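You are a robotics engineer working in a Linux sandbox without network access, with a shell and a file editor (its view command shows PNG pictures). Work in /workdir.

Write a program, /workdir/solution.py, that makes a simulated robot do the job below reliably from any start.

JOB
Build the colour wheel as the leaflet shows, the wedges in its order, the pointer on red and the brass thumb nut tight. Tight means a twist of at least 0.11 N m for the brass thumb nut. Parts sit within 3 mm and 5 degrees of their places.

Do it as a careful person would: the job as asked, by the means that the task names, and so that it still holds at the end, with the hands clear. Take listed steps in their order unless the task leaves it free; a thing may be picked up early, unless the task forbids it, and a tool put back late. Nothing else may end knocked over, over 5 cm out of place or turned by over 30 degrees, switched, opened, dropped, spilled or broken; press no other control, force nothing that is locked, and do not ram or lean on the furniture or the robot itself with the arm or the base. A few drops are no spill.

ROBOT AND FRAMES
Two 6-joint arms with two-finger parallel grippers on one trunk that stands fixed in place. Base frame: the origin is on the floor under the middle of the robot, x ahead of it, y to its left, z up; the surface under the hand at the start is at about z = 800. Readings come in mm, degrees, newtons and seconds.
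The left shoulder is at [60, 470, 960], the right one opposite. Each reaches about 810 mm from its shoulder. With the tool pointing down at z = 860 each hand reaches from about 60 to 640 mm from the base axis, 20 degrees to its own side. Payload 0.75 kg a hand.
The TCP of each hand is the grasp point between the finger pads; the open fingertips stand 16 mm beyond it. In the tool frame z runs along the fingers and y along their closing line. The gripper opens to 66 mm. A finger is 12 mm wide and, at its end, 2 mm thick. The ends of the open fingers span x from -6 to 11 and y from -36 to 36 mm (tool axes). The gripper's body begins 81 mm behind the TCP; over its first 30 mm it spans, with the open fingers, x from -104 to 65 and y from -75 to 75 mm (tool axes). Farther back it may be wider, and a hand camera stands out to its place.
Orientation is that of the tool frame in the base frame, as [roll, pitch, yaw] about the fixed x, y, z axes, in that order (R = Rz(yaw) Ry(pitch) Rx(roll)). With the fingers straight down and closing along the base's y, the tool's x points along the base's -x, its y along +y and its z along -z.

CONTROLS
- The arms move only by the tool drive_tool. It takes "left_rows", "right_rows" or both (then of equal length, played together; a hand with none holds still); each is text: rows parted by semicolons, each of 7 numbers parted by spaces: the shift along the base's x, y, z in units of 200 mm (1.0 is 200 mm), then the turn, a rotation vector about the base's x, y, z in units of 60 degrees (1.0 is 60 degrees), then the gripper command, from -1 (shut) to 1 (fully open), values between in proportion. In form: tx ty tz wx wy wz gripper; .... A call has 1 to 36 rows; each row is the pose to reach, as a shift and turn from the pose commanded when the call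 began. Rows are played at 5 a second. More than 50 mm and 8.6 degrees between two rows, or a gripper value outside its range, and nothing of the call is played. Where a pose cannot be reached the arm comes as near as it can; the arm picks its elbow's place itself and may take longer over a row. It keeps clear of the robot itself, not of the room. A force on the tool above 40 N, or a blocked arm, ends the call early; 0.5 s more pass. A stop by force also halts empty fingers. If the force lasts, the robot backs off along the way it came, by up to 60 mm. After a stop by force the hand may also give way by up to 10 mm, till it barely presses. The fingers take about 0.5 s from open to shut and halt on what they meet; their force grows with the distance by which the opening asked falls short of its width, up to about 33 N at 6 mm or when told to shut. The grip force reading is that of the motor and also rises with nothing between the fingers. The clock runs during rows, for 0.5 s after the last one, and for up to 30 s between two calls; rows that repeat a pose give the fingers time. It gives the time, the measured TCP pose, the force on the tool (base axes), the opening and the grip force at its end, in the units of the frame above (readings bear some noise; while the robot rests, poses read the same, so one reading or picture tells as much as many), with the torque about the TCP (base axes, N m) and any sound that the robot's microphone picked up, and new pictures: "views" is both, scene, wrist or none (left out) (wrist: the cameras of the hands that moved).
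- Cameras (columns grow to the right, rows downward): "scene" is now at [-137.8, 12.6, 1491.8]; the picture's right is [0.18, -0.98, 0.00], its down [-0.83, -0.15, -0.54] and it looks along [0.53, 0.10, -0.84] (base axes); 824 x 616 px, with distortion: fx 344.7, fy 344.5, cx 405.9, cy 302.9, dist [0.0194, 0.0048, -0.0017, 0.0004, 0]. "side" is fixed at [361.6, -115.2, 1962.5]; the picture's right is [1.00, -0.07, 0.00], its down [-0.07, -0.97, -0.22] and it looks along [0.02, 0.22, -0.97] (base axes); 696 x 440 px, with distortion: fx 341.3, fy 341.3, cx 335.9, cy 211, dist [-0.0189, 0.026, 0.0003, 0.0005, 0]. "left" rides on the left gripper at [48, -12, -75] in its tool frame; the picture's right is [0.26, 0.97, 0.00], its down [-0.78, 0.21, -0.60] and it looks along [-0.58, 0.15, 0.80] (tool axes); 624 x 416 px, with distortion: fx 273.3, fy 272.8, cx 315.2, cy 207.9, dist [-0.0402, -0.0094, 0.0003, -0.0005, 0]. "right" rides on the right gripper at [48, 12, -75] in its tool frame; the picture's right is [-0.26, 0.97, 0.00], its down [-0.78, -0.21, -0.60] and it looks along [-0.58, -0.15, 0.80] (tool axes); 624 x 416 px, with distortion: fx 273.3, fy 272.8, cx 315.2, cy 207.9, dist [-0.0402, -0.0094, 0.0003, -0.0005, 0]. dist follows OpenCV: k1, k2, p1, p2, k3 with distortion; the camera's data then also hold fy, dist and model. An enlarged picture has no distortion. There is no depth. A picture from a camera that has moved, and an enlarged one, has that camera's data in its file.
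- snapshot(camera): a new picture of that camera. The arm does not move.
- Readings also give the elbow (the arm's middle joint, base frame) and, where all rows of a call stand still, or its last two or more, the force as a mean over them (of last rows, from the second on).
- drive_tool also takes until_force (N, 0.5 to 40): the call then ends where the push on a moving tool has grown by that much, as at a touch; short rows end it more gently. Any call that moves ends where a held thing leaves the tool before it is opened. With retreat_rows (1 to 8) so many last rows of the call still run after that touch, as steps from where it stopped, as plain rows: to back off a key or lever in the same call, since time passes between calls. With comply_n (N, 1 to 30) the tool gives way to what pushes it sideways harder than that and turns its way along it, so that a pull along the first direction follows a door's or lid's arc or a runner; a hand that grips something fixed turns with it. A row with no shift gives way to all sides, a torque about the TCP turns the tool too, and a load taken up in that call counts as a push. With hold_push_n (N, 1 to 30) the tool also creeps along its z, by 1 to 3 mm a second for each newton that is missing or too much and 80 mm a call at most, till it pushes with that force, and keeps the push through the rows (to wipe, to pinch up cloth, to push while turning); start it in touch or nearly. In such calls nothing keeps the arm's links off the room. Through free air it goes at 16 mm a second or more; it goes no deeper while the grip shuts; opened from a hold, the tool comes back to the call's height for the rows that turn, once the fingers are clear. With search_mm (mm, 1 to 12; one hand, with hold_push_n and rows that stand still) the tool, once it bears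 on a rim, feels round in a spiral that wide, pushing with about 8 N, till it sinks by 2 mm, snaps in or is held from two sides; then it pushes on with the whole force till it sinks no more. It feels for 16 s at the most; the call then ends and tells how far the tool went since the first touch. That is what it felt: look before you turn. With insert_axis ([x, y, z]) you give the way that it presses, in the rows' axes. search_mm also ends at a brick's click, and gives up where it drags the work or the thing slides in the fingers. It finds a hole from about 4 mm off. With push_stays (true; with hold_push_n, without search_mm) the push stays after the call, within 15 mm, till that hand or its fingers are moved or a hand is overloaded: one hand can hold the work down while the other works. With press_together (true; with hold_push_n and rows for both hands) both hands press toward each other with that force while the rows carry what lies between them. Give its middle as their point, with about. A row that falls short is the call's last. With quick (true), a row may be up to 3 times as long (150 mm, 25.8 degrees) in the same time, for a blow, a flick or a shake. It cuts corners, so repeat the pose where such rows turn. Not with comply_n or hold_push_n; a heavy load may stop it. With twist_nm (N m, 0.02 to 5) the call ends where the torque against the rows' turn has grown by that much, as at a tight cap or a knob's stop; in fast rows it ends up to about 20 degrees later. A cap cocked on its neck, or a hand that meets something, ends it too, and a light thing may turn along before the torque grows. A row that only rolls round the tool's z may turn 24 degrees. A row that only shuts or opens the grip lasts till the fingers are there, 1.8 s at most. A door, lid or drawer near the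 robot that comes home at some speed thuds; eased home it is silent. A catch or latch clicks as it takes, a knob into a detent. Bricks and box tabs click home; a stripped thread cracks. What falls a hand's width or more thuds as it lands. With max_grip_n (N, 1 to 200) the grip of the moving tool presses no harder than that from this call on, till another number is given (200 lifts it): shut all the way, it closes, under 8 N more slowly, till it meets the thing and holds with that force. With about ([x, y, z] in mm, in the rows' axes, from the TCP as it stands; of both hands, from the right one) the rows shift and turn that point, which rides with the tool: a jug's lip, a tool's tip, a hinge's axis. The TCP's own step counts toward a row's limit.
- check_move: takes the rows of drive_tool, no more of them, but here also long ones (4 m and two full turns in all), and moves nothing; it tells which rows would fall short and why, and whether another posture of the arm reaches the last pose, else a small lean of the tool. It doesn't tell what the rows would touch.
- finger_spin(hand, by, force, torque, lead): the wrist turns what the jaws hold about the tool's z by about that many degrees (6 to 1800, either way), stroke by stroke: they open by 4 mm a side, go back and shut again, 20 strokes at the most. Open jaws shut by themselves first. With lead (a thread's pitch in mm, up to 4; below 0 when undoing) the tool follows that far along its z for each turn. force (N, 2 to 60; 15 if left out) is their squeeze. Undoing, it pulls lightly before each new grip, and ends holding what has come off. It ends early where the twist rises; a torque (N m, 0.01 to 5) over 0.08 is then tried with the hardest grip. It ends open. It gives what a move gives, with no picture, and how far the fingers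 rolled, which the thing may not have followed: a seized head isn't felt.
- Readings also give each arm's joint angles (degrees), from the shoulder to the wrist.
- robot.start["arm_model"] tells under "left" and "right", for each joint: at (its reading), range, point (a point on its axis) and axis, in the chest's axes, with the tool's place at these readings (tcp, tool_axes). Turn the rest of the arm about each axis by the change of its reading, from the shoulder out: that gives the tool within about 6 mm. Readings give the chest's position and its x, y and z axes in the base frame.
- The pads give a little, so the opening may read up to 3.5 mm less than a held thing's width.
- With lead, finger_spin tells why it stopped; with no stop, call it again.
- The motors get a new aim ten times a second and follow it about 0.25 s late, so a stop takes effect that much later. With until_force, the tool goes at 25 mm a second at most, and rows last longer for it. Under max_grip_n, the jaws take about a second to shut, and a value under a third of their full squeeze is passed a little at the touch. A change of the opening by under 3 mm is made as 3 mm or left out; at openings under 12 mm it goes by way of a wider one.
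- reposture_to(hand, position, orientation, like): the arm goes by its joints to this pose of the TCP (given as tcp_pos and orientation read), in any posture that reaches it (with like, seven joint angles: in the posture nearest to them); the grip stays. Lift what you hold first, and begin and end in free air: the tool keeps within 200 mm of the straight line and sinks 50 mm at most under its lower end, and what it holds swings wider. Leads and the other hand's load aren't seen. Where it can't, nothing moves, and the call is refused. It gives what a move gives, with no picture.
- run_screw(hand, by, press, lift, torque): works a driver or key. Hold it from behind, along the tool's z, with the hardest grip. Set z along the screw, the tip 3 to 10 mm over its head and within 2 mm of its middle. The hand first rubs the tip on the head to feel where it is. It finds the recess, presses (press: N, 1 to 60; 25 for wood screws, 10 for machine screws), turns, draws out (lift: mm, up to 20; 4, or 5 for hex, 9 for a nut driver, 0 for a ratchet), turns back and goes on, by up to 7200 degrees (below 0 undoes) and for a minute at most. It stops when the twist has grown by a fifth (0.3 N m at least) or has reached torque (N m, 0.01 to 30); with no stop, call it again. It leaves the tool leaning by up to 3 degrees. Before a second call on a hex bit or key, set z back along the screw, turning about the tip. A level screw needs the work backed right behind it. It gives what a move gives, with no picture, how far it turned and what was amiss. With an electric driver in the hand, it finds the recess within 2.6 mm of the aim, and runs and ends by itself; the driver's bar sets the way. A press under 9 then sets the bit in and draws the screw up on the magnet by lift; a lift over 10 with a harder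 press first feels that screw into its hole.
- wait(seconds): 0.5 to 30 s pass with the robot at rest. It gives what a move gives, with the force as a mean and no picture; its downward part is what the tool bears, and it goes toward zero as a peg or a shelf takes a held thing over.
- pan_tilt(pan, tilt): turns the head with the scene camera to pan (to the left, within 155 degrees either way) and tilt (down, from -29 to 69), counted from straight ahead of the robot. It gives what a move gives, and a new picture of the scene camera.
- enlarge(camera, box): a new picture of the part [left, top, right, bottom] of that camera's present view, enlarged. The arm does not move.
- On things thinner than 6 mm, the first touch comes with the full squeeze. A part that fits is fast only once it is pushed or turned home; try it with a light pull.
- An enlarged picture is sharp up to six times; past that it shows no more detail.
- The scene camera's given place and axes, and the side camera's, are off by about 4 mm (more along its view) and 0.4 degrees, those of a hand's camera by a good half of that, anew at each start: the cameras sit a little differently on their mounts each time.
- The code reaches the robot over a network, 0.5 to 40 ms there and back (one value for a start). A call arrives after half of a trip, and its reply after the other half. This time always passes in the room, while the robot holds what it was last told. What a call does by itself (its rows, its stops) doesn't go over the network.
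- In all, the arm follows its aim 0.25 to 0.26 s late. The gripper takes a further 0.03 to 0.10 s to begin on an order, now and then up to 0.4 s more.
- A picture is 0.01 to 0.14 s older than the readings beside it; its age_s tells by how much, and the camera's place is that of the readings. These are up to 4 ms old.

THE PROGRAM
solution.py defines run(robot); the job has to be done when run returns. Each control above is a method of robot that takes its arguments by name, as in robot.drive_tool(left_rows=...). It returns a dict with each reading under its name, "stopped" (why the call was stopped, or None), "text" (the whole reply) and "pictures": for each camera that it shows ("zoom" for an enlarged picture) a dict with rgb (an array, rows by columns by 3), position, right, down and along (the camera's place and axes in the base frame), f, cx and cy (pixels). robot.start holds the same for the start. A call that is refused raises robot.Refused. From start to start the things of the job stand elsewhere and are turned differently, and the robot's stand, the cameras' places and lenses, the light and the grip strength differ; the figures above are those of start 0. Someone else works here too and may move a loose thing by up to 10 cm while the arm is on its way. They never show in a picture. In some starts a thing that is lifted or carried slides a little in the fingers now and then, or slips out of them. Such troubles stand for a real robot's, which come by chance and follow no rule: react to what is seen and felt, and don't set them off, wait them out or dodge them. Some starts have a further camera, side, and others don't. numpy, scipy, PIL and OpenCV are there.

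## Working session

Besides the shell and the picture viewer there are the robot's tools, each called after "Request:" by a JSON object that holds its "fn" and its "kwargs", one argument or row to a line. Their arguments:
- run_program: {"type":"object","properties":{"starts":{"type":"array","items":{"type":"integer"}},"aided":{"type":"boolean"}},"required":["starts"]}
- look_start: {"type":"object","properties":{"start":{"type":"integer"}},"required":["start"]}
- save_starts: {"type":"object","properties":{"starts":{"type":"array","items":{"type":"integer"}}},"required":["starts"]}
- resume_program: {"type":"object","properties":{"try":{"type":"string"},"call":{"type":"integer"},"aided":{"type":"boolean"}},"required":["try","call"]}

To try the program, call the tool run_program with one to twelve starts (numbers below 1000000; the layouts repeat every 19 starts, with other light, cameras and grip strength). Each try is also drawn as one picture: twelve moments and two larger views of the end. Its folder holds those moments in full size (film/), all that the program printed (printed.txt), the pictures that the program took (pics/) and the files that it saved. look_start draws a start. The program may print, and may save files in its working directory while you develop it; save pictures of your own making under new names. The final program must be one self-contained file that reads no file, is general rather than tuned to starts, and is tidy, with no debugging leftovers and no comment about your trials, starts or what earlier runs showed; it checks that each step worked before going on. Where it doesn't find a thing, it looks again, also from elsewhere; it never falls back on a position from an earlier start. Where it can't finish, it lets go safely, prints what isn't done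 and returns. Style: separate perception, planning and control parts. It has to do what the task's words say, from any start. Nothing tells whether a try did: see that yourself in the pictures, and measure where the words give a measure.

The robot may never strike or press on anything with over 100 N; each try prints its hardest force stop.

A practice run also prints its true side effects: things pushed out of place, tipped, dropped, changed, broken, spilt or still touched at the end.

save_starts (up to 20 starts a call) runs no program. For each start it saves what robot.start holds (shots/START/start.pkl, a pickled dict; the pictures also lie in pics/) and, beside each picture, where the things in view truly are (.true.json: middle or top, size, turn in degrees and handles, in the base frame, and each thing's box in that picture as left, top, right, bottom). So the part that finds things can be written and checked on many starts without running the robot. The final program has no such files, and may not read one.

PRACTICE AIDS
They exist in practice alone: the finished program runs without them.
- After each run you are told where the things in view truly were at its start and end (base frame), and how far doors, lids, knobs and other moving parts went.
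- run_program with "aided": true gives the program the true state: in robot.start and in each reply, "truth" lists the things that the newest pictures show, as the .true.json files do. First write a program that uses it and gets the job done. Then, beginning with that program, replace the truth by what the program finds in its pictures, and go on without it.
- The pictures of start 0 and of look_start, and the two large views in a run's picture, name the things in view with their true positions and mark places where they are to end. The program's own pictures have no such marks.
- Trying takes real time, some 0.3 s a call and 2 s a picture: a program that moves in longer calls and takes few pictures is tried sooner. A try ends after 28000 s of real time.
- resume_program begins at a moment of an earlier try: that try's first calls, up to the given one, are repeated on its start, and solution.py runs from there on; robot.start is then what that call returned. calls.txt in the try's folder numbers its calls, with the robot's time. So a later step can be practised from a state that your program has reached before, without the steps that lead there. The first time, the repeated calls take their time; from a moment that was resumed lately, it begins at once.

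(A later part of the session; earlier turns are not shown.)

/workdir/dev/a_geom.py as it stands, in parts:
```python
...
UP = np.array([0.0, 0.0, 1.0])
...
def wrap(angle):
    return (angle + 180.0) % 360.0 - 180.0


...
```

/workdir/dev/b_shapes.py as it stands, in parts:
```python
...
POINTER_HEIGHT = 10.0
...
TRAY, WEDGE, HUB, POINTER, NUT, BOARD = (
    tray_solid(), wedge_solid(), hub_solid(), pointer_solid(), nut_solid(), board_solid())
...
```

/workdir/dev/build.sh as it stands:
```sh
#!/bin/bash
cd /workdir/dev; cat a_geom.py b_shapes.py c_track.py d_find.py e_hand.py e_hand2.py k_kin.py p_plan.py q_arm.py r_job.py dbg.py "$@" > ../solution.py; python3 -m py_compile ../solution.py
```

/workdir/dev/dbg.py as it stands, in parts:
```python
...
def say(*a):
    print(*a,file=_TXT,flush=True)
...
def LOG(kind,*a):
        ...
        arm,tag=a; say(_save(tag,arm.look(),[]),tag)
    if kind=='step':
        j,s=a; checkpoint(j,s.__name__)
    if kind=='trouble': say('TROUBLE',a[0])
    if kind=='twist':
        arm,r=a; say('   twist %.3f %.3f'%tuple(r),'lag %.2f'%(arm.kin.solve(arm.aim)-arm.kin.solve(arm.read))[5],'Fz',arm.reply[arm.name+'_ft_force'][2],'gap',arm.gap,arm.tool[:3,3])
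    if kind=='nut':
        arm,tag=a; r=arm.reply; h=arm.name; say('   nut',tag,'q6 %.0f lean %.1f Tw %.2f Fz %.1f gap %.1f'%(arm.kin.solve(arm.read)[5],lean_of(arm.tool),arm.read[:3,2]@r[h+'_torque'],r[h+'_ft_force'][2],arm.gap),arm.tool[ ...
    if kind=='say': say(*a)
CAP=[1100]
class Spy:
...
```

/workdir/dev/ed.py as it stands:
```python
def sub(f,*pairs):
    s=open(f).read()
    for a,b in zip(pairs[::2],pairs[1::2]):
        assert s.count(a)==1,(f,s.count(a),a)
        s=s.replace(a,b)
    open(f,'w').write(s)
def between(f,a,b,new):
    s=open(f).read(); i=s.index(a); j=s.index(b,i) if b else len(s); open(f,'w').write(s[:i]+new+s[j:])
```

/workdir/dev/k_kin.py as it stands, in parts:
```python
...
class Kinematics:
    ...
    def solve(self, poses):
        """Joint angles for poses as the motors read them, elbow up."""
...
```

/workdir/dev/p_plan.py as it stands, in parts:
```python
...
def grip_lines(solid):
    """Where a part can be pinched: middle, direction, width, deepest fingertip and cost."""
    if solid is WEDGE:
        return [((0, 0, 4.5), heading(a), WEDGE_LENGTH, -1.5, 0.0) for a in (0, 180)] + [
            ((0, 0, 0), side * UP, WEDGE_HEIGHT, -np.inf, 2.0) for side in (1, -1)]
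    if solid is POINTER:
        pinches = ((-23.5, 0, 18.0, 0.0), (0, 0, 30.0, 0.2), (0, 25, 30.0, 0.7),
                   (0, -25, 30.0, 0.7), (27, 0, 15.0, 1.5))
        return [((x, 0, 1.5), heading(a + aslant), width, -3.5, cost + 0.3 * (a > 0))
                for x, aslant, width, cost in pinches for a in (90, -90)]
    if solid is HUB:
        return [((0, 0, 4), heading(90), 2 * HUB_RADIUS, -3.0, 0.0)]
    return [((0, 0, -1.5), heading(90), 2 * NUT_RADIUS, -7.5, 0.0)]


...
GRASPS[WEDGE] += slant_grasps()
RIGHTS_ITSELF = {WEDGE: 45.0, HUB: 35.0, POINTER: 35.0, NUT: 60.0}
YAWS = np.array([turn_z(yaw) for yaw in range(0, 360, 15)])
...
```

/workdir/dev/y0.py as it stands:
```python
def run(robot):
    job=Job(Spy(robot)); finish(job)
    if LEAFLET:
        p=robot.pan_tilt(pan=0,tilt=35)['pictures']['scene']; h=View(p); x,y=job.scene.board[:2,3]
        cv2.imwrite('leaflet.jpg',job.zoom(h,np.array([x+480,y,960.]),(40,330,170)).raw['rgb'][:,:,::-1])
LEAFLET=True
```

```bash
cd /workdir/dev; cat > e9.py <<'E'
from ed import *
sub('p_plan.py','''                for x, aslant, width, cost in pinches for a in (90, -90)]
''','''                for x, aslant, width, cost in pinches for a in (90, -90)] + [
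            ((x, 0, 0), side * UP, POINTER_HEIGHT, -np.inf, 2.0) for x in (-20, 16) for side in (1, -1)]
''','HUB: 35.0, POINTER: 35.0, NUT: 60.0}','HUB: 35.0, POINTER: 60.0, NUT: 60.0}')
sub('dbg.py','''    if kind=='say': say(*a)
''','''    if kind in('twist','nut') and 'truth' in a[0].robot.start:
        arm=a[0]; r=arm.robot.snapshot(camera=arm.name); T={t['name'].split()[-1]:t for t in r.get('truth',[])}
        if 'nut' in T and 'base' in T: say('      TRUE q6 %.1f nut-base %.0f z %.0f base'%(arm.kin.solve(arm.read)[5],wrap(T['nut']['yaw']-T['base']['yaw']),T['nut']['centre'][2]),T['base']['centre'][:2],T['base']['yaw'],'ptr',T.get('pointer',{}).get('yaw'))
    if kind=='say': say(*a)
''')
E
python3 e9.py; python3 t35.py | grep pointer; python3 t13.py 0 1 4 12 13; ./build.sh y0.py
```

```text
pointer l15[90,c-0]>45*t45(11.3) r20[20,c0]>20(1.3) 3s
pointer l15[90,c-0]>45*t45(11.2) r20[20,c0]>20(1.3) 3s
0 [407.  76.] red:r30>32(3.6) ora:l0>8(0.2) yel:l5>9(0.2) gre:l20>21(1.2) tea:l0>8(0.1) blu:r37>26(2.8) pur:l0>8(0.1) pin:r10>10*l10>13(0.4) hub:l0>0(0.0) poi:r25>25(2.4) nut:l26>25(3.3) sw180 4s
1 [ 516. -130.] red:r15>17(1.2) ora:l10>10*r15>17(0.8) yel:l35>20*t15 r15>17(0.6) gre:r0>8(0.1) tea:l35>20*t15 r10>13(0.4) blu:r5>9(0.1) pur:l10>10*r15>17(0.7) pin:r5>14(2.7) hub:l10>10*r10>10(0.3) poi:r28>0(2.7) nut:l18>25*t30 r5>5(0.3) sw150 7s
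4 [516. -30.] red:r41>32(8.5) ora:l0>0*r35>36(3.3) yel:l33>20*t15 r30>31(2.5) gre:r0>4(1.6) tea:l10>10*l30>31(2.3) blu:r20>21(1.1) pur:l30>31(2.5) pin:r35>35*l30>31(2.5) hub:l30>30(2.4) poi:r29>25*t15 r20>20(1.0) nut:l27>30(8.1) sw45 7s
12 [466. -30.] red:r20>21(1.6) ora:r30>31(3.4) yel:l0>0*r20>21(1.4) gre:r0>8(0.1) tea:l15>17(1.0) blu:r10>13(0.5) pur:l20>21(1.1) pin:r19>25*l20>21(1.3) hub:l20>20(1.3) poi:r6>10(6.0) nut:l8>35(5.5) sw105 5s
13 [516. -30.] red:r26>15*t15 r30>32(4.3) ora:l0>0*r35>36(3.3) yel:l0>0*r30>31(2.5) gre:r0>4(1.6) tea:l34>20*t15 l30>31(2.3) blu:r20>21(1.2) pur:l25>25(2.7) pin:r35>35*l30>31(2.5) hub:l30>30(2.4) poi:r20>20(1.7) nut:l15>45*t60 r30>30(4.8) sw105 6s
```

Request:
{"fn": "run_program", "kwargs": {
  "starts": [13,16,5,9,3,10],
  "aided": true
}}

```text
start 13: the program ran to its end; ended at 1099 s after 580 calls; force stops 0; side effects: none; picture: runs/025_start13/film.png
truly, at the start (base frame, mm): colour wheel base middle [516.0, -30.0, 843.0], turned -90.0 degrees; red wedge middle [646.0, -192.0, 818.0], turned -154.0 degrees; orange wedge middle [423.0, 160.0, 820.0], turned 13.0 degrees; yellow wedge middle [568.0, 230.0, 820.0], turned -10.0 degrees; green wedge middle [471.0, -180.0, 820.0], turned 170.0 degrees; teal wedge middle [643.0, 123.0, 821.0], turned 89.0 degrees; blue wedge middle [471.0, -325.0, 820.0], turned 86.0 degrees; purple wedge middle [500.0, 218.0, 820.0], turned -177.0 degrees; pink wedge middle [566.0, -178.0, 820.0], turned 170.0 degrees; grey hub middle [487.0, 311.0, 823.0], turned -18.0 degrees; white pointer middle [549.0, -402.0, 814.0], turned 6.0 degrees; brass thumb nut middle [639.0, 282.0, 814.0], turned -72.0 degrees; colour wheel work board middle [516.0, -30.0,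 804.0], turned -90.0 degrees
truly, at the end (base frame, mm): colour wheel base middle [518.0, -34.0, 843.0], turned -95.0 degrees; red wedge middle [585.0, -40.0, 835.0], turned -5.0 degrees; orange wedge middle [561.0, -85.0, 835.0], turned -50.0 degrees; yellow wedge middle [512.0, -100.0, 835.0], turned -95.0 degrees; green wedge middle [467.0, -76.0, 835.0], turned -140.0 degrees; teal wedge middle [452.0, -28.0, 835.0], turned 175.0 degrees; blue wedge middle [476.0, 17.0, 835.0], turned 130.0 degrees; purple wedge middle [524.0, 33.0, 835.0], turned 85.0 degrees; pink wedge middle [570.0, 9.0, 835.0], turned 40.0 degrees; grey hub middle [519.0, -34.0, 838.0], turned -161.0 degrees; white pointer middle [534.0, -35.0, 857.0], turned -95.0 degrees; brass thumb nut middle [518.0, -34.0, 871.0], turned -61.0 degrees
Trying again: the right arm stopped early: stopped in row 12 (right hand): the held thing left the tool; the commanded pose is now the measured one
undone []

start 16: the program ran to its end; ended at 937 s after 524 calls; force stops 0; side effects: none; picture: runs/025_start16/film.png
truly, at the start (base frame, mm): colour wheel base middle [466.0, 20.0, 843.0], turned -90.0 degrees; red wedge middle [471.0, -390.0, 818.0], turned 76.0 degrees; orange wedge middle [421.0, 175.0, 820.0], turned 180.0 degrees; yellow wedge middle [552.0, 276.0, 820.0], turned 18.0 degrees; green wedge middle [421.0, -130.0, 820.0], turned 170.0 degrees; teal wedge middle [495.0, 193.0, 820.0], turned 81.0 degrees; blue wedge middle [382.0, -296.0, 820.0], turned 146.0 degrees; purple wedge middle [380.0, 265.0, 820.0], turned 13.0 degrees; pink wedge middle [516.0, -128.0, 820.0], turned 170.0 degrees; grey hub middle [471.0, 380.0, 823.0], turned -110.0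 degrees; white pointer middle [547.0, -401.0, 811.0], turned -169.0 degrees; brass thumb nut middle [389.0, 366.0, 817.0], turned -8.0 degrees; colour wheel work board middle [466.0, 20.0, 804.0], turned -90.0 degrees
truly, at the end (base frame, mm): colour wheel base middle [441.0, 50.0, 843.0], turned -95.0 degrees; red wedge middle [508.0, 43.0, 835.0], turned -5.0 degrees; orange wedge middle [485.0, -1.0, 835.0], turned -50.0 degrees; yellow wedge middle [436.0, -16.0, 835.0], turned -95.0 degrees; green wedge middle [390.0, 7.0, 835.0], turned -140.0 degrees; teal wedge middle [375.0, 56.0, 835.0], turned 175.0 degrees; blue wedge middle [398.0, 101.0, 835.0], turned 130.0 degrees; purple wedge middle [447.0, 116.0, 835.0], turned 85.0 degrees; pink wedge middle [493.0, 93.0, 835.0], turned 40.0 degrees; grey hub middle [441.0, 49.0, 838.0], turned 37.0 degrees; white pointer middle [458.0, 49.0, 857.0], turned -94.0 degrees; brass thumb nut middle [441.0, 50.0, 871.0], turned 92.0 degrees
The yellow does not sit in its place.
undone []

start 5: the program ran to its end; ended at 925 s after 525 calls; force stops 0; side effects: none; picture: runs/025_start5/film.png
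truly, at the start (base frame, mm): colour wheel base middle [466.0, 70.0, 843.0], turned -90.0 degrees; red wedge middle [516.0, -175.0, 820.0], turned 0.0 degrees; orange wedge middle [450.0, 393.0, 820.0], turned 149.0 degrees; yellow wedge middle [433.0, 301.0, 820.0], turned -87.0 degrees; green wedge middle [421.0, -80.0, 820.0], turned 170.0 degrees; teal wedge middle [573.0, 216.0, 820.0], turned 115.0 degrees; blue wedge middle [379.0, -185.0, 820.0], turned 44.0 degrees; purple wedge middle [368.0, 417.0, 820.0], turned 172.0 degrees; pink wedge middle [574.0, -78.0, 820.0], turned 118.0 degrees; grey hub middle [540.0, 326.0, 823.0], turned 43.0 degrees; white pointer middle [520.0, -336.0, 812.0], turned -87.0 degrees; brass thumb nut middle [360.0, 288.0, 817.0], turned 72.0 degrees; colour wheel work board middle [466.0, 70.0, 804.0], turned -90.0 degrees
truly, at the end (base frame, mm): colour wheel base middle [462.0, 74.0, 843.0], turned -90.0 degrees; red wedge middle [529.0, 74.0, 835.0], turned 0.0 degrees; orange wedge middle [509.0, 27.0, 835.0], turned -45.0 degrees; yellow wedge middle [463.0, 8.0, 835.0], turned -90.0 degrees; green wedge middle [416.0, 27.0, 835.0], turned -135.0 degrees; teal wedge middle [396.0, 74.0, 835.0], turned 180.0 degrees; blue wedge middle [415.0, 121.0, 835.0], turned 135.0 degrees; purple wedge middle [463.0, 141.0, 835.0], turned 90.0 degrees; pink wedge middle [509.0, 122.0, 835.0], turned 45.0 degrees; grey hub middle [462.0, 74.0, 838.0], turned -77.0 degrees; white pointer middle [479.0, 74.0, 857.0], turned -90.0 degrees; brass thumb nut middle [462.0, 74.0, 871.0], turned -152.0 degrees
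undone []

start 9: the program ran to its end; ended at 893 s after 502 calls; force stops 0; side effects: none; picture: runs/025_start9/film.png
truly, at the start (base frame, mm): colour wheel base middle [466.0, -30.0, 843.0], turned -90.0 degrees; red wedge middle [563.0, -435.0, 819.0], turned -129.0 degrees; orange wedge middle [440.0, 123.0, 820.0], turned 99.0 degrees; yellow wedge middle [566.0, 236.0, 820.0], turned 130.0 degrees; green wedge middle [421.0, -180.0, 820.0], turned 170.0 degrees; teal wedge middle [399.0, 330.0, 820.0], turned -158.0 degrees; blue wedge middle [539.0, -303.0, 820.0], turned 91.0 degrees; purple wedge middle [508.0, 338.0, 820.0], turned 95.0 degrees; pink wedge middle [516.0, -178.0, 820.0], turned 170.0 degrees; grey hub middle [595.0, 331.0, 821.0], turned -80.0 degrees; white pointer middle [451.0, -403.0, 814.0], turned 125.0 degrees; brass thumb nut middle [404.0, 181.0, 817.0], turned 174.0 degrees; colour wheel work board middle [466.0, -30.0, 804.0], turned -90.0 degrees
truly, at the end (base frame, mm): colour wheel base middle [443.0, -54.0, 843.0], turned -97.0 degrees; red wedge middle [509.0, -62.0, 835.0], turned -8.0 degrees; orange wedge middle [483.0, -106.0, 835.0], turned -52.0 degrees; yellow wedge middle [434.0, -119.0, 835.0], turned -97.0 degrees; green wedge middle [390.0, -94.0, 835.0], turned -143.0 degrees; teal wedge middle [377.0, -45.0, 835.0], turned 172.0 degrees; blue wedge middle [403.0, 0.0, 835.0], turned 128.0 degrees; purple wedge middle [452.0, 13.0, 835.0], turned 82.0 degrees; pink wedge middle [496.0, -13.0, 835.0], turned 37.0 degrees; grey hub middle [443.0, -53.0, 838.0], turned -132.0 degrees; white pointer middle [458.0, -55.0, 857.0], turned -98.0 degrees; brass thumb nut middle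 [443.0, -54.0, 871.0], turned 130.0 degrees
undone []

start 3: the program ran to its end; ended at 794 s after 452 calls; force stops 0; side effects: none; picture: runs/025_start3/film.png
truly, at the start (base frame, mm): colour wheel base middle [402.0, -78.0, 843.0], turned -89.0 degrees; red wedge middle [432.0, -377.0, 820.0], turned -172.0 degrees; orange wedge middle [477.0, 83.0, 821.0], turned 33.0 degrees; yellow wedge middle [342.0, 84.0, 820.0], turned 65.0 degrees; green wedge middle [298.0, -241.0, 820.0], turned 87.0 degrees; teal wedge middle [296.0, 193.0, 820.0], turned -18.0 degrees; blue wedge middle [275.0, -432.0, 820.0], turned 68.0 degrees; purple wedge middle [484.0, 285.0, 819.0], turned 2.0 degrees; pink wedge middle [429.0, -250.0, 820.0], turned 93.0 degrees; grey hub middle [394.0, 334.0, 820.0], turned -126.0 degrees; white pointer middle [385.0, -464.0, 814.0], turned -75.0 degrees; brass thumb nut middle [386.0, 250.0, 817.0], turned 175.0 degrees; colour wheel work board middle [366.0, -80.0, 804.0], turned -90.0 degrees
truly, at the end (base frame, mm): colour wheel base middle [403.0, -86.0, 843.0], turned -97.0 degrees; red wedge middle [469.0, -95.0, 835.0], turned -7.0 degrees; orange wedge middle [444.0, -139.0, 835.0], turned -53.0 degrees; yellow wedge middle [395.0, -153.0, 835.0], turned -98.0 degrees; green wedge middle [350.0, -128.0, 835.0], turned -143.0 degrees; teal wedge middle [337.0, -78.0, 835.0], turned 172.0 degrees; blue wedge middle [362.0, -33.0, 835.0], turned 127.0 degrees; purple wedge middle [411.0, -20.0, 835.0], turned 83.0 degrees; pink wedge middle [455.0, -45.0, 835.0], turned 38.0 degrees; grey hub middle [403.0, -86.0, 838.0], turned 64.0 degrees; white pointer middle [419.0, -88.0, 857.0],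 turned -99.0 degrees; brass thumb nut middle [403.0, -86.0, 871.0], turned 171.0 degrees
undone []

start 10: the program ran to its end; ended at 933 s after 521 calls; force stops 0; side effects: none; picture: runs/025_start10/film.png
truly, at the start (base frame, mm): colour wheel base middle [417.0, -135.0, 843.0], turned -89.0 degrees; red wedge middle [487.0, -380.0, 820.0], turned -79.0 degrees; orange wedge middle [320.0, 217.0, 820.0], turned 61.0 degrees; yellow wedge middle [340.0, 27.0, 820.0], turned 179.0 degrees; green wedge middle [374.0, -285.0, 820.0], turned 171.0 degrees; teal wedge middle [435.0, 20.0, 820.0], turned -119.0 degrees; blue wedge middle [385.0, -465.0, 820.0], turned -177.0 degrees; purple wedge middle [434.0, 169.0, 820.0], turned -57.0 degrees; pink wedge middle [506.0, -294.0, 820.0], turned 61.0 degrees; grey hub middle [534.0, 204.0, 822.0], turned -124.0 degrees; white pointer middle [493.0, -464.0, 814.0], turned 107.0 degrees; brass thumb nut middle [412.0, 243.0, 817.0], turned 126.0 degrees; colour wheel work board middle [417.0, -135.0, 804.0], turned -89.0 degrees
truly, at the end (base frame, mm): colour wheel base middle [413.0, -144.0, 843.0], turned -100.0 degrees; red wedge middle [479.0, -154.0, 835.0], turned -10.0 degrees; orange wedge middle [452.0, -198.0, 835.0], turned -54.0 degrees; yellow wedge middle [402.0, -209.0, 835.0], turned -99.0 degrees; green wedge middle [359.0, -182.0, 835.0], turned -145.0 degrees; teal wedge middle [347.0, -133.0, 835.0], turned 170.0 degrees; blue wedge middle [375.0, -89.0, 835.0], turned 126.0 degrees; purple wedge middle [425.0, -78.0, 835.0], turned 80.0 degrees; pink wedge middle [467.0, -105.0, 835.0], turned 35.0 degrees; grey hub middle [414.0, -144.0, 838.0], turned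 31.0 degrees; white pointer middle [429.0, -146.0, 857.0], turned -100.0 degrees; brass thumb nut middle [413.0, -144.0, 871.0], turned 80.0 degrees
Trying again: the right arm stopped early: stopped in row 7 (right hand): the held thing left the tool; the commanded pose is now the measured one
A part has slipped from the fingers.
undone []
```

```bash
cd /workdir/runs; for s in 13 16 5 9 3 10; do echo "=== $s"; grep -e TRUE -e twist -e 'nut start' -e 'nut end' -e 'SEAT nut' 025_start$s/log.txt | cut -c1-120 | tail -22; done
```

```text
=== 13
      TRUE q6 -155.1 nut-base 94 z 875 base [491.0, -61.0] -98.0 ptr -98.0
   nut end q6 154 lean 5.1 Tw -0.02 Fz 10.2 gap 26.7 [491.4 -65.6 890.2]
      TRUE q6 154.0 nut-base 153 z 874 base [490.0, -62.0] -98.0 ptr -98.0
167 SEAT nut 0.81/0.81 off 0.3 [0.6 0.3 5.9] [-0.  -0.3  8.7]
   nut start q6 -155 lean 5.7 Tw 0.01 Fz 10.2 gap 27.6 [492.1 -65.  888.7]
      TRUE q6 -155.1 nut-base 156 z 874 base [490.0, -62.0] -98.0 ptr -98.0
   nut end q6 155 lean 5.3 Tw -0.04 Fz -1.3 gap 26.7 [491.7 -64.6 885.7]
      TRUE q6 154.7 nut-base -147 z 873 base [490.0, -62.0] -98.0 ptr -98.0
169 SEAT nut 0.86/0.86 off 0.3 [ 0.3 -0.1  4.5] [-0.1 -0.4  9. ]
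   nut start q6 -155 lean 5.6 Tw 0.02 Fz 2.3 gap 27.3 [490.6 -65.7 891.4]
      TRUE q6 -155.1 nut-base -146 z 873 base [490.0, -62.0] -98.0 ptr -98.0
   nut end q6 154 lean 5.4 Tw -0.04 Fz 0.3 gap 26.7 [490.9 -65.8 888.2]
      TRUE q6 153.9 nut-base -86 z 872 base [490.0, -62.0] -98.0 ptr -98.0
171 SEAT nut 0.89/0.89 off 0.1 [ 0.2 -0.   3.5] [-0.1 -0.4  8.8]
   nut start q6 -155 lean 4.6 Tw -0.00 Fz 0.7 gap 27.3 [491.1 -65.1 888.2]
      TRUE q6 -155.0 nut-base -86 z 872 base [490.0, -62.0] -98.0 ptr -98.0
   nut end q6 93 lean 4.7 Tw 0.18 Fz 2.6 gap 26.7 [490.6 -64.5 883.6]
      TRUE q6 92.6 nut-base 36 z 871 base [490.0, -62.0] -98.0 ptr -98.0
173 SEAT nut 0.84/0.80 off 0.6 [-0.3  0.5  2.8] [-0.3  0.4  8.2]
   twist 0.240 0.223 lag 0.77 Fz 12.2 gap 27.0 [492.2 -63.7 889.6]
      TRUE q6 -13.3 nut-base 34 z 871 base [490.0, -62.0] -98.0 ptr -97.0
187 SEAT nut 0.74/0.74 off 0.6 [-2.6  0.2  3.1] [-0.  -0.6  5.9]
=== 16
   nut end q6 154 lean 1.2 Tw -0.03 Fz 2.1 gap 26.6 [442.4  53.8 885.2]
      TRUE q6 154.3 nut-base -34 z 873 base [441.0, 50.0] -95.0 ptr -94.0
170 SEAT nut 0.76/0.76 off 0.5 [-0.3 -0.5  3.5] [-0.1  0.3  4.9]
   nut start q6 -155 lean 0.2 Tw -0.02 Fz 2.3 gap 27.4 [444.5  53.9 890.3]
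      TRUE q6 -154.8 nut-base -33 z 873 base [441.0, 50.0] -95.0 ptr -94.0
   nut end q6 154 lean 0.3 Tw -0.04 Fz 3.7 gap 26.6 [444.4  53.1 888.5]
      TRUE q6 154.4 nut-base 26 z 872 base [441.0, 51.0] -95.0 ptr -94.0
172 SEAT nut 0.86/0.84 off 0.6 [-0.3 -0.5  2.7] [-0.1  0.2  5.2]
   nut start q6 -155 lean 0.3 Tw 0.01 Fz 3.3 gap 27.4 [444.1  54.2 888.7]
      TRUE q6 -154.9 nut-base 26 z 872 base [441.0, 51.0] -95.0 ptr -94.0
   nut end q6 46 lean 0.5 Tw 0.17 Fz 0.0 gap 26.6 [444.3  53.3 886.5]
      TRUE q6 46.2 nut-base -165 z 871 base [441.0, 51.0] -95.0 ptr -94.0
174 SEAT nut 0.88/0.87 off 0.3 [-0.2 -0.3  2. ] [0.5 1.2 5.4]
   twist 0.207 0.165 lag 0.50 Fz 8.7 gap 26.3 [445.5  52.4 888.1]
      TRUE q6 -12.9 nut-base -166 z 871 base [441.0, 50.0] -95.0 ptr -94.0
   twist 0.225 0.186 lag 0.81 Fz 7.6 gap 26.3 [445.5  52.4 888. ]
      TRUE q6 -10.7 nut-base -168 z 871 base [441.0, 50.0] -95.0 ptr -94.0
   twist 0.210 0.203 lag 0.88 Fz 7.1 gap 26.3 [445.5  52.3 888. ]
      TRUE q6 -8.3 nut-base -170 z 871 base [441.0, 50.0] -95.0 ptr -94.0
   twist 0.227 0.268 lag 0.89 Fz 8.0 gap 26.3 [445.5  52.3 888. ]
      TRUE q6 -5.8 nut-base -173 z 871 base [441.0, 50.0] -95.0 ptr -94.0
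185 SEAT nut 0.83/0.83 off 0.4 [-3.7 -0.3  4.2] [ 0.2 -0.1  4.7]
=== 5
   nut end q6 27 lean 0.3 Tw 0.22 Fz 0.8 gap 26.9 [460.9  75.1 887.6]
      TRUE q6 26.6 nut-base -61 z 871 base [462.0, 74.0] -90.0 ptr -90.0
150 SEAT nut 0.79/0.75 off 0.4 [-0.1  0.3  1.1] [-0.   0.8 -0.8]
   twist 0.197 0.137 lag 0.67 Fz 4.6 gap 27.2 [463.9  72.8 886.1]
      TRUE q6 -13.3 nut-base -61 z 871 base [462.0, 74.0] -90.0 ptr -90.0
   twist 0.085 0.105 lag 0.22 Fz 3.0 gap 26.9 [463.9  72.6 885.1]
      TRUE q6 -10.4 nut-base -61 z 871 base [462.0, 74.0] -90.0 ptr -90.0
   twist 0.104 0.111 lag 0.69 Fz 9.8 gap 26.9 [463.9  72.5 884.9]
      TRUE q6 -8.3 nut-base -61 z 871 base [462.0, 74.0] -90.0 ptr -90.0
   twist 0.109 0.098 lag 0.24 Fz 2.5 gap 26.9 [463.8  72.4 884.7]
      TRUE q6 -5.4 nut-base -61 z 871 base [462.0, 74.0] -90.0 ptr -90.0
   twist 0.136 0.085 lag 0.71 Fz 5.3 gap 26.9 [463.7  72.3 884.6]
      TRUE q6 -3.4 nut-base -61 z 871 base [462.0, 74.0] -90.0 ptr -90.0
   twist 0.099 0.108 lag 0.52 Fz 4.8 gap 26.5 [463.9  72.2 883.9]
      TRUE q6 -0.7 nut-base -61 z 871 base [462.0, 74.0] -90.0 ptr -90.0
   twist 0.206 0.194 lag 0.89 Fz 3.1 gap 26.5 [463.8  72.1 883.8]
      TRUE q6 1.5 nut-base -61 z 871 base [462.0, 74.0] -90.0 ptr -90.0
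   twist 0.188 0.178 lag 0.96 Fz 11.4 gap 26.5 [463.8  72.  883.4]
      TRUE q6 3.9 nut-base -62 z 871 base [462.0, 74.0] -90.0 ptr -90.0
   twist 0.258 0.276 lag 1.26 Fz 12.4 gap 26.5 [463.8  71.8 883.3]
      TRUE q6 6.1 nut-base -62 z 871 base [462.0, 74.0] -90.0 ptr -90.0
161 SEAT nut 0.83/0.81 off 0.4 [-2.8  0.1  3.1] [-0.2 -0.7 -0.4]
=== 9
152 SEAT nut 0.74/0.74 off 1.1 [ 0.9 -0.8  5.2] [-0.2 -0.5  7.3]
   nut start q6 -155 lean 0.5 Tw 0.00 Fz 1.4 gap 27.3 [451.9 -52.2 891.5]
      TRUE q6 -154.9 nut-base 7 z 873 base [443.0, -53.0] -97.0 ptr -98.0
   nut end q6 154 lean 0.6 Tw -0.04 Fz 1.1 gap 26.4 [452.5 -52.1 889.3]
      TRUE q6 154.5 nut-base 68 z 872 base [443.0, -53.0] -97.0 ptr -98.0
154 SEAT nut 0.81/0.76 off 0.4 [ 0.1 -0.2  3.8] [-0.3 -0.5  8.1]
   nut start q6 -155 lean 0.1 Tw -0.01 Fz 8.4 gap 27.3 [451.8 -52.2 889.8]
      TRUE q6 -155.0 nut-base 68 z 872 base [443.0, -53.0] -97.0 ptr -98.0
   nut end q6 51 lean 0.0 Tw 0.20 Fz -0.7 gap 26.4 [452.4 -51.9 888.1]
      TRUE q6 50.9 nut-base -128 z 871 base [443.0, -54.0] -97.0 ptr -98.0
156 SEAT nut 0.87/0.84 off 0.4 [-0.6 -0.1  3.8] [-0.3  0.4  7.3]
   twist 0.066 0.034 lag 0.51 Fz 8.6 gap 26.4 [454.1 -48.9 889.1]
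      TRUE q6 -12.9 nut-base -128 z 871 base [443.0, -54.0] -97.0 ptr -98.0
   twist 0.175 0.185 lag 0.95 Fz 8.6 gap 26.4 [454.3 -48.9 889. ]
      TRUE q6 -10.8 nut-base -128 z 871 base [443.0, -54.0] -97.0 ptr -98.0
   twist 0.143 0.104 lag 0.50 Fz 15.3 gap 26.4 [454.5 -48.7 888.6]
      TRUE q6 -7.9 nut-base -129 z 871 base [443.0, -54.0] -97.0 ptr -98.0
   twist 0.227 0.206 lag 0.73 Fz 10.8 gap 26.4 [454.5 -48.8 888.7]
      TRUE q6 -5.6 nut-base -131 z 871 base [443.0, -54.0] -97.0 ptr -98.0
   twist 0.266 0.217 lag 1.12 Fz 10.5 gap 26.4 [454.6 -48.9 888.7]
      TRUE q6 -3.5 nut-base -133 z 871 base [443.0, -54.0] -97.0 ptr -98.0
167 SEAT nut 0.83/0.82 off 0.3 [-3.1 -0.4  3.6] [ 0.1 -0.3  7.3]
=== 3
      TRUE q6 -155.2 nut-base -95 z 875 base [402.0, -83.0] -94.0 ptr -96.0
   nut end q6 154 lean 0.1 Tw -0.05 Fz 6.0 gap 27.4 [405.3 -80.8 890.8]
      TRUE q6 153.9 nut-base -42 z 874 base [402.0, -84.0] -95.0 ptr -96.0
132 SEAT nut 0.81/0.81 off 0.2 [ 0.3 -0.1  5.1] [ 0.  -0.2  4.6]
   nut start q6 -155 lean 0.4 Tw -0.03 Fz 0.9 gap 27.0 [404.  -80.5 892.1]
      TRUE q6 -155.2 nut-base -42 z 874 base [402.0, -84.0] -95.0 ptr -96.0
   nut end q6 154 lean 0.5 Tw -0.05 Fz 7.3 gap 27.0 [405.3 -82.4 891. ]
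      TRUE q6 153.9 nut-base 7 z 873 base [402.0, -85.0] -96.0 ptr -97.0
134 SEAT nut 0.83/0.83 off 0.3 [ 0.2 -0.   4.2] [ 0.  -0.3  5.6]
   nut start q6 -155 lean 0.1 Tw 0.02 Fz 3.8 gap 26.6 [404.9 -81.8 890.5]
      TRUE q6 -155.0 nut-base 7 z 873 base [402.0, -85.0] -96.0 ptr -97.0
   nut end q6 154 lean 0.4 Tw -0.02 Fz 1.1 gap 26.6 [405.9 -83.3 889.5]
      TRUE q6 154.2 nut-base 60 z 872 base [403.0, -86.0] -97.0 ptr -98.0
136 SEAT nut 0.82/0.82 off 0.3 [ 0.  -0.3  3.1] [ 0.1 -0.4  6.7]
   nut start q6 -155 lean 0.0 Tw -0.01 Fz 3.4 gap 27.0 [405.4 -82.7 888.2]
      TRUE q6 -154.8 nut-base 61 z 872 base [403.0, -86.0] -97.0 ptr -98.0
   nut end q6 4 lean 0.2 Tw 0.21 Fz 0.4 gap 26.6 [405.2 -83.1 887.5]
      TRUE q6 3.9 nut-base -90 z 871 base [403.0, -86.0] -97.0 ptr -99.0
138 SEAT nut 0.85/0.82 off 0.2 [-0.4 -0.2  2.7] [0.4 0.2 7. ]
   twist 0.241 0.201 lag 0.95 Fz 8.1 gap 26.6 [407.8 -80.4 889. ]
      TRUE q6 -13.6 nut-base -92 z 871 base [403.0, -86.0] -97.0 ptr -99.0
151 SEAT nut 0.82/0.80 off 0.5 [-2.3 -0.4  3. ] [-0.3 -0.2  7.1]
=== 10
      TRUE q6 -155.2 nut-base -121 z 875 base [415.0, -139.0] -96.0 ptr -96.0
   nut end q6 154 lean 0.4 Tw -0.05 Fz -0.5 gap 26.9 [ 416.5 -141.9  889.9]
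      TRUE q6 154.1 nut-base -64 z 874 base [414.0, -140.0] -97.0 ptr -97.0
151 SEAT nut 0.70/0.70 off 0.9 [ 1.  -0.7  4.2] [ 0.  -0.2  7.3]
   nut start q6 -155 lean 0.2 Tw 0.03 Fz 0.0 gap 27.4 [ 415.2 -141.6  889.6]
      TRUE q6 -155.1 nut-base -64 z 874 base [414.0, -140.0] -97.0 ptr -97.0
   nut end q6 154 lean 0.3 Tw -0.03 Fz 5.6 gap 27.4 [ 415.7 -143.5  888.5]
      TRUE q6 154.2 nut-base -12 z 873 base [413.0, -141.0] -98.0 ptr -98.0
153 SEAT nut 0.71/0.71 off 0.4 [ 0.8 -0.3  3.2] [ 0.2 -0.5  8.1]
   nut start q6 -155 lean 0.7 Tw -0.04 Fz 1.6 gap 26.9 [ 415.4 -142.7  888.8]
      TRUE q6 -155.0 nut-base -12 z 873 base [413.0, -141.0] -98.0 ptr -98.0
   nut end q6 154 lean 0.6 Tw 0.01 Fz 3.9 gap 26.6 [ 415.9 -142.9  887.8]
      TRUE q6 154.3 nut-base 35 z 872 base [413.0, -141.0] -98.0 ptr -98.0
155 SEAT nut 0.75/0.72 off 0.6 [ 1.1 -0.4  2.1] [ 0.  -0.2  8.5]
   nut start q6 -155 lean 0.0 Tw 0.03 Fz 7.2 gap 26.9 [ 414.5 -143.3  888.2]
      TRUE q6 -154.8 nut-base 35 z 872 base [413.0, -141.0] -98.0 ptr -98.0
   nut end q6 69 lean 0.2 Tw -0.09 Fz -2.1 gap 27.0 [ 417.  -145.6  886.9]
      TRUE q6 69.0 nut-base -180 z 871 base [413.0, -144.0] -100.0 ptr -100.0
157 SEAT nut 0.83/0.76 off 0.3 [-0.4 -0.2  1.3] [ 0.4  0.5 10.1]
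   twist 0.273 0.289 lag 1.23 Fz 11.7 gap 26.7 [ 418.1 -142.1  888. ]
      TRUE q6 -13.6 nut-base -180 z 871 base [413.0, -144.0] -100.0 ptr -100.0
168 SEAT nut 0.86/0.85 off 0.4 [-1.5 -0.1  2.1] [ 0.2 -0.3  9.6]
```

```bash
cd /workdir/runs; ls 0{18,20,25}*/leaflet.jpg; python3 - <<'E'
import cv2,glob,numpy as np
fs=[f'025_start{s}/leaflet.jpg' for s in (13,16,9,10)]+['020_start12/leaflet.jpg','020_start8/leaflet.jpg']
ims=[cv2.imread(f) for f in fs]; print([i.shape for i in ims if i is not None])
ims=[cv2.resize(i,(824,616))[100:520,100:740] for i in ims if i is not None]
cv2.imwrite('/workdir/v/m.png',np.vstack([np.hstack(ims[:3]),np.hstack(ims[3:6])]))
E
```

```text
018_start1/leaflet.jpg
018_start12/leaflet.jpg
018_start13/leaflet.jpg
018_start16/leaflet.jpg
018_start23/leaflet.jpg
018_start38/leaflet.jpg
020_start12/leaflet.jpg
020_start13/leaflet.jpg
020_start16/leaflet.jpg
020_start5/leaflet.jpg
020_start8/leaflet.jpg
020_start9/leaflet.jpg
025_start10/leaflet.jpg
025_start13/leaflet.jpg
025_start16/leaflet.jpg
025_start3/leaflet.jpg
025_start5/leaflet.jpg
025_start9/leaflet.jpg
[(613, 824, 3), (613, 824, 3), (613, 824, 3), (613, 824, 3), (613, 824, 3), (613, 824, 3)]
```

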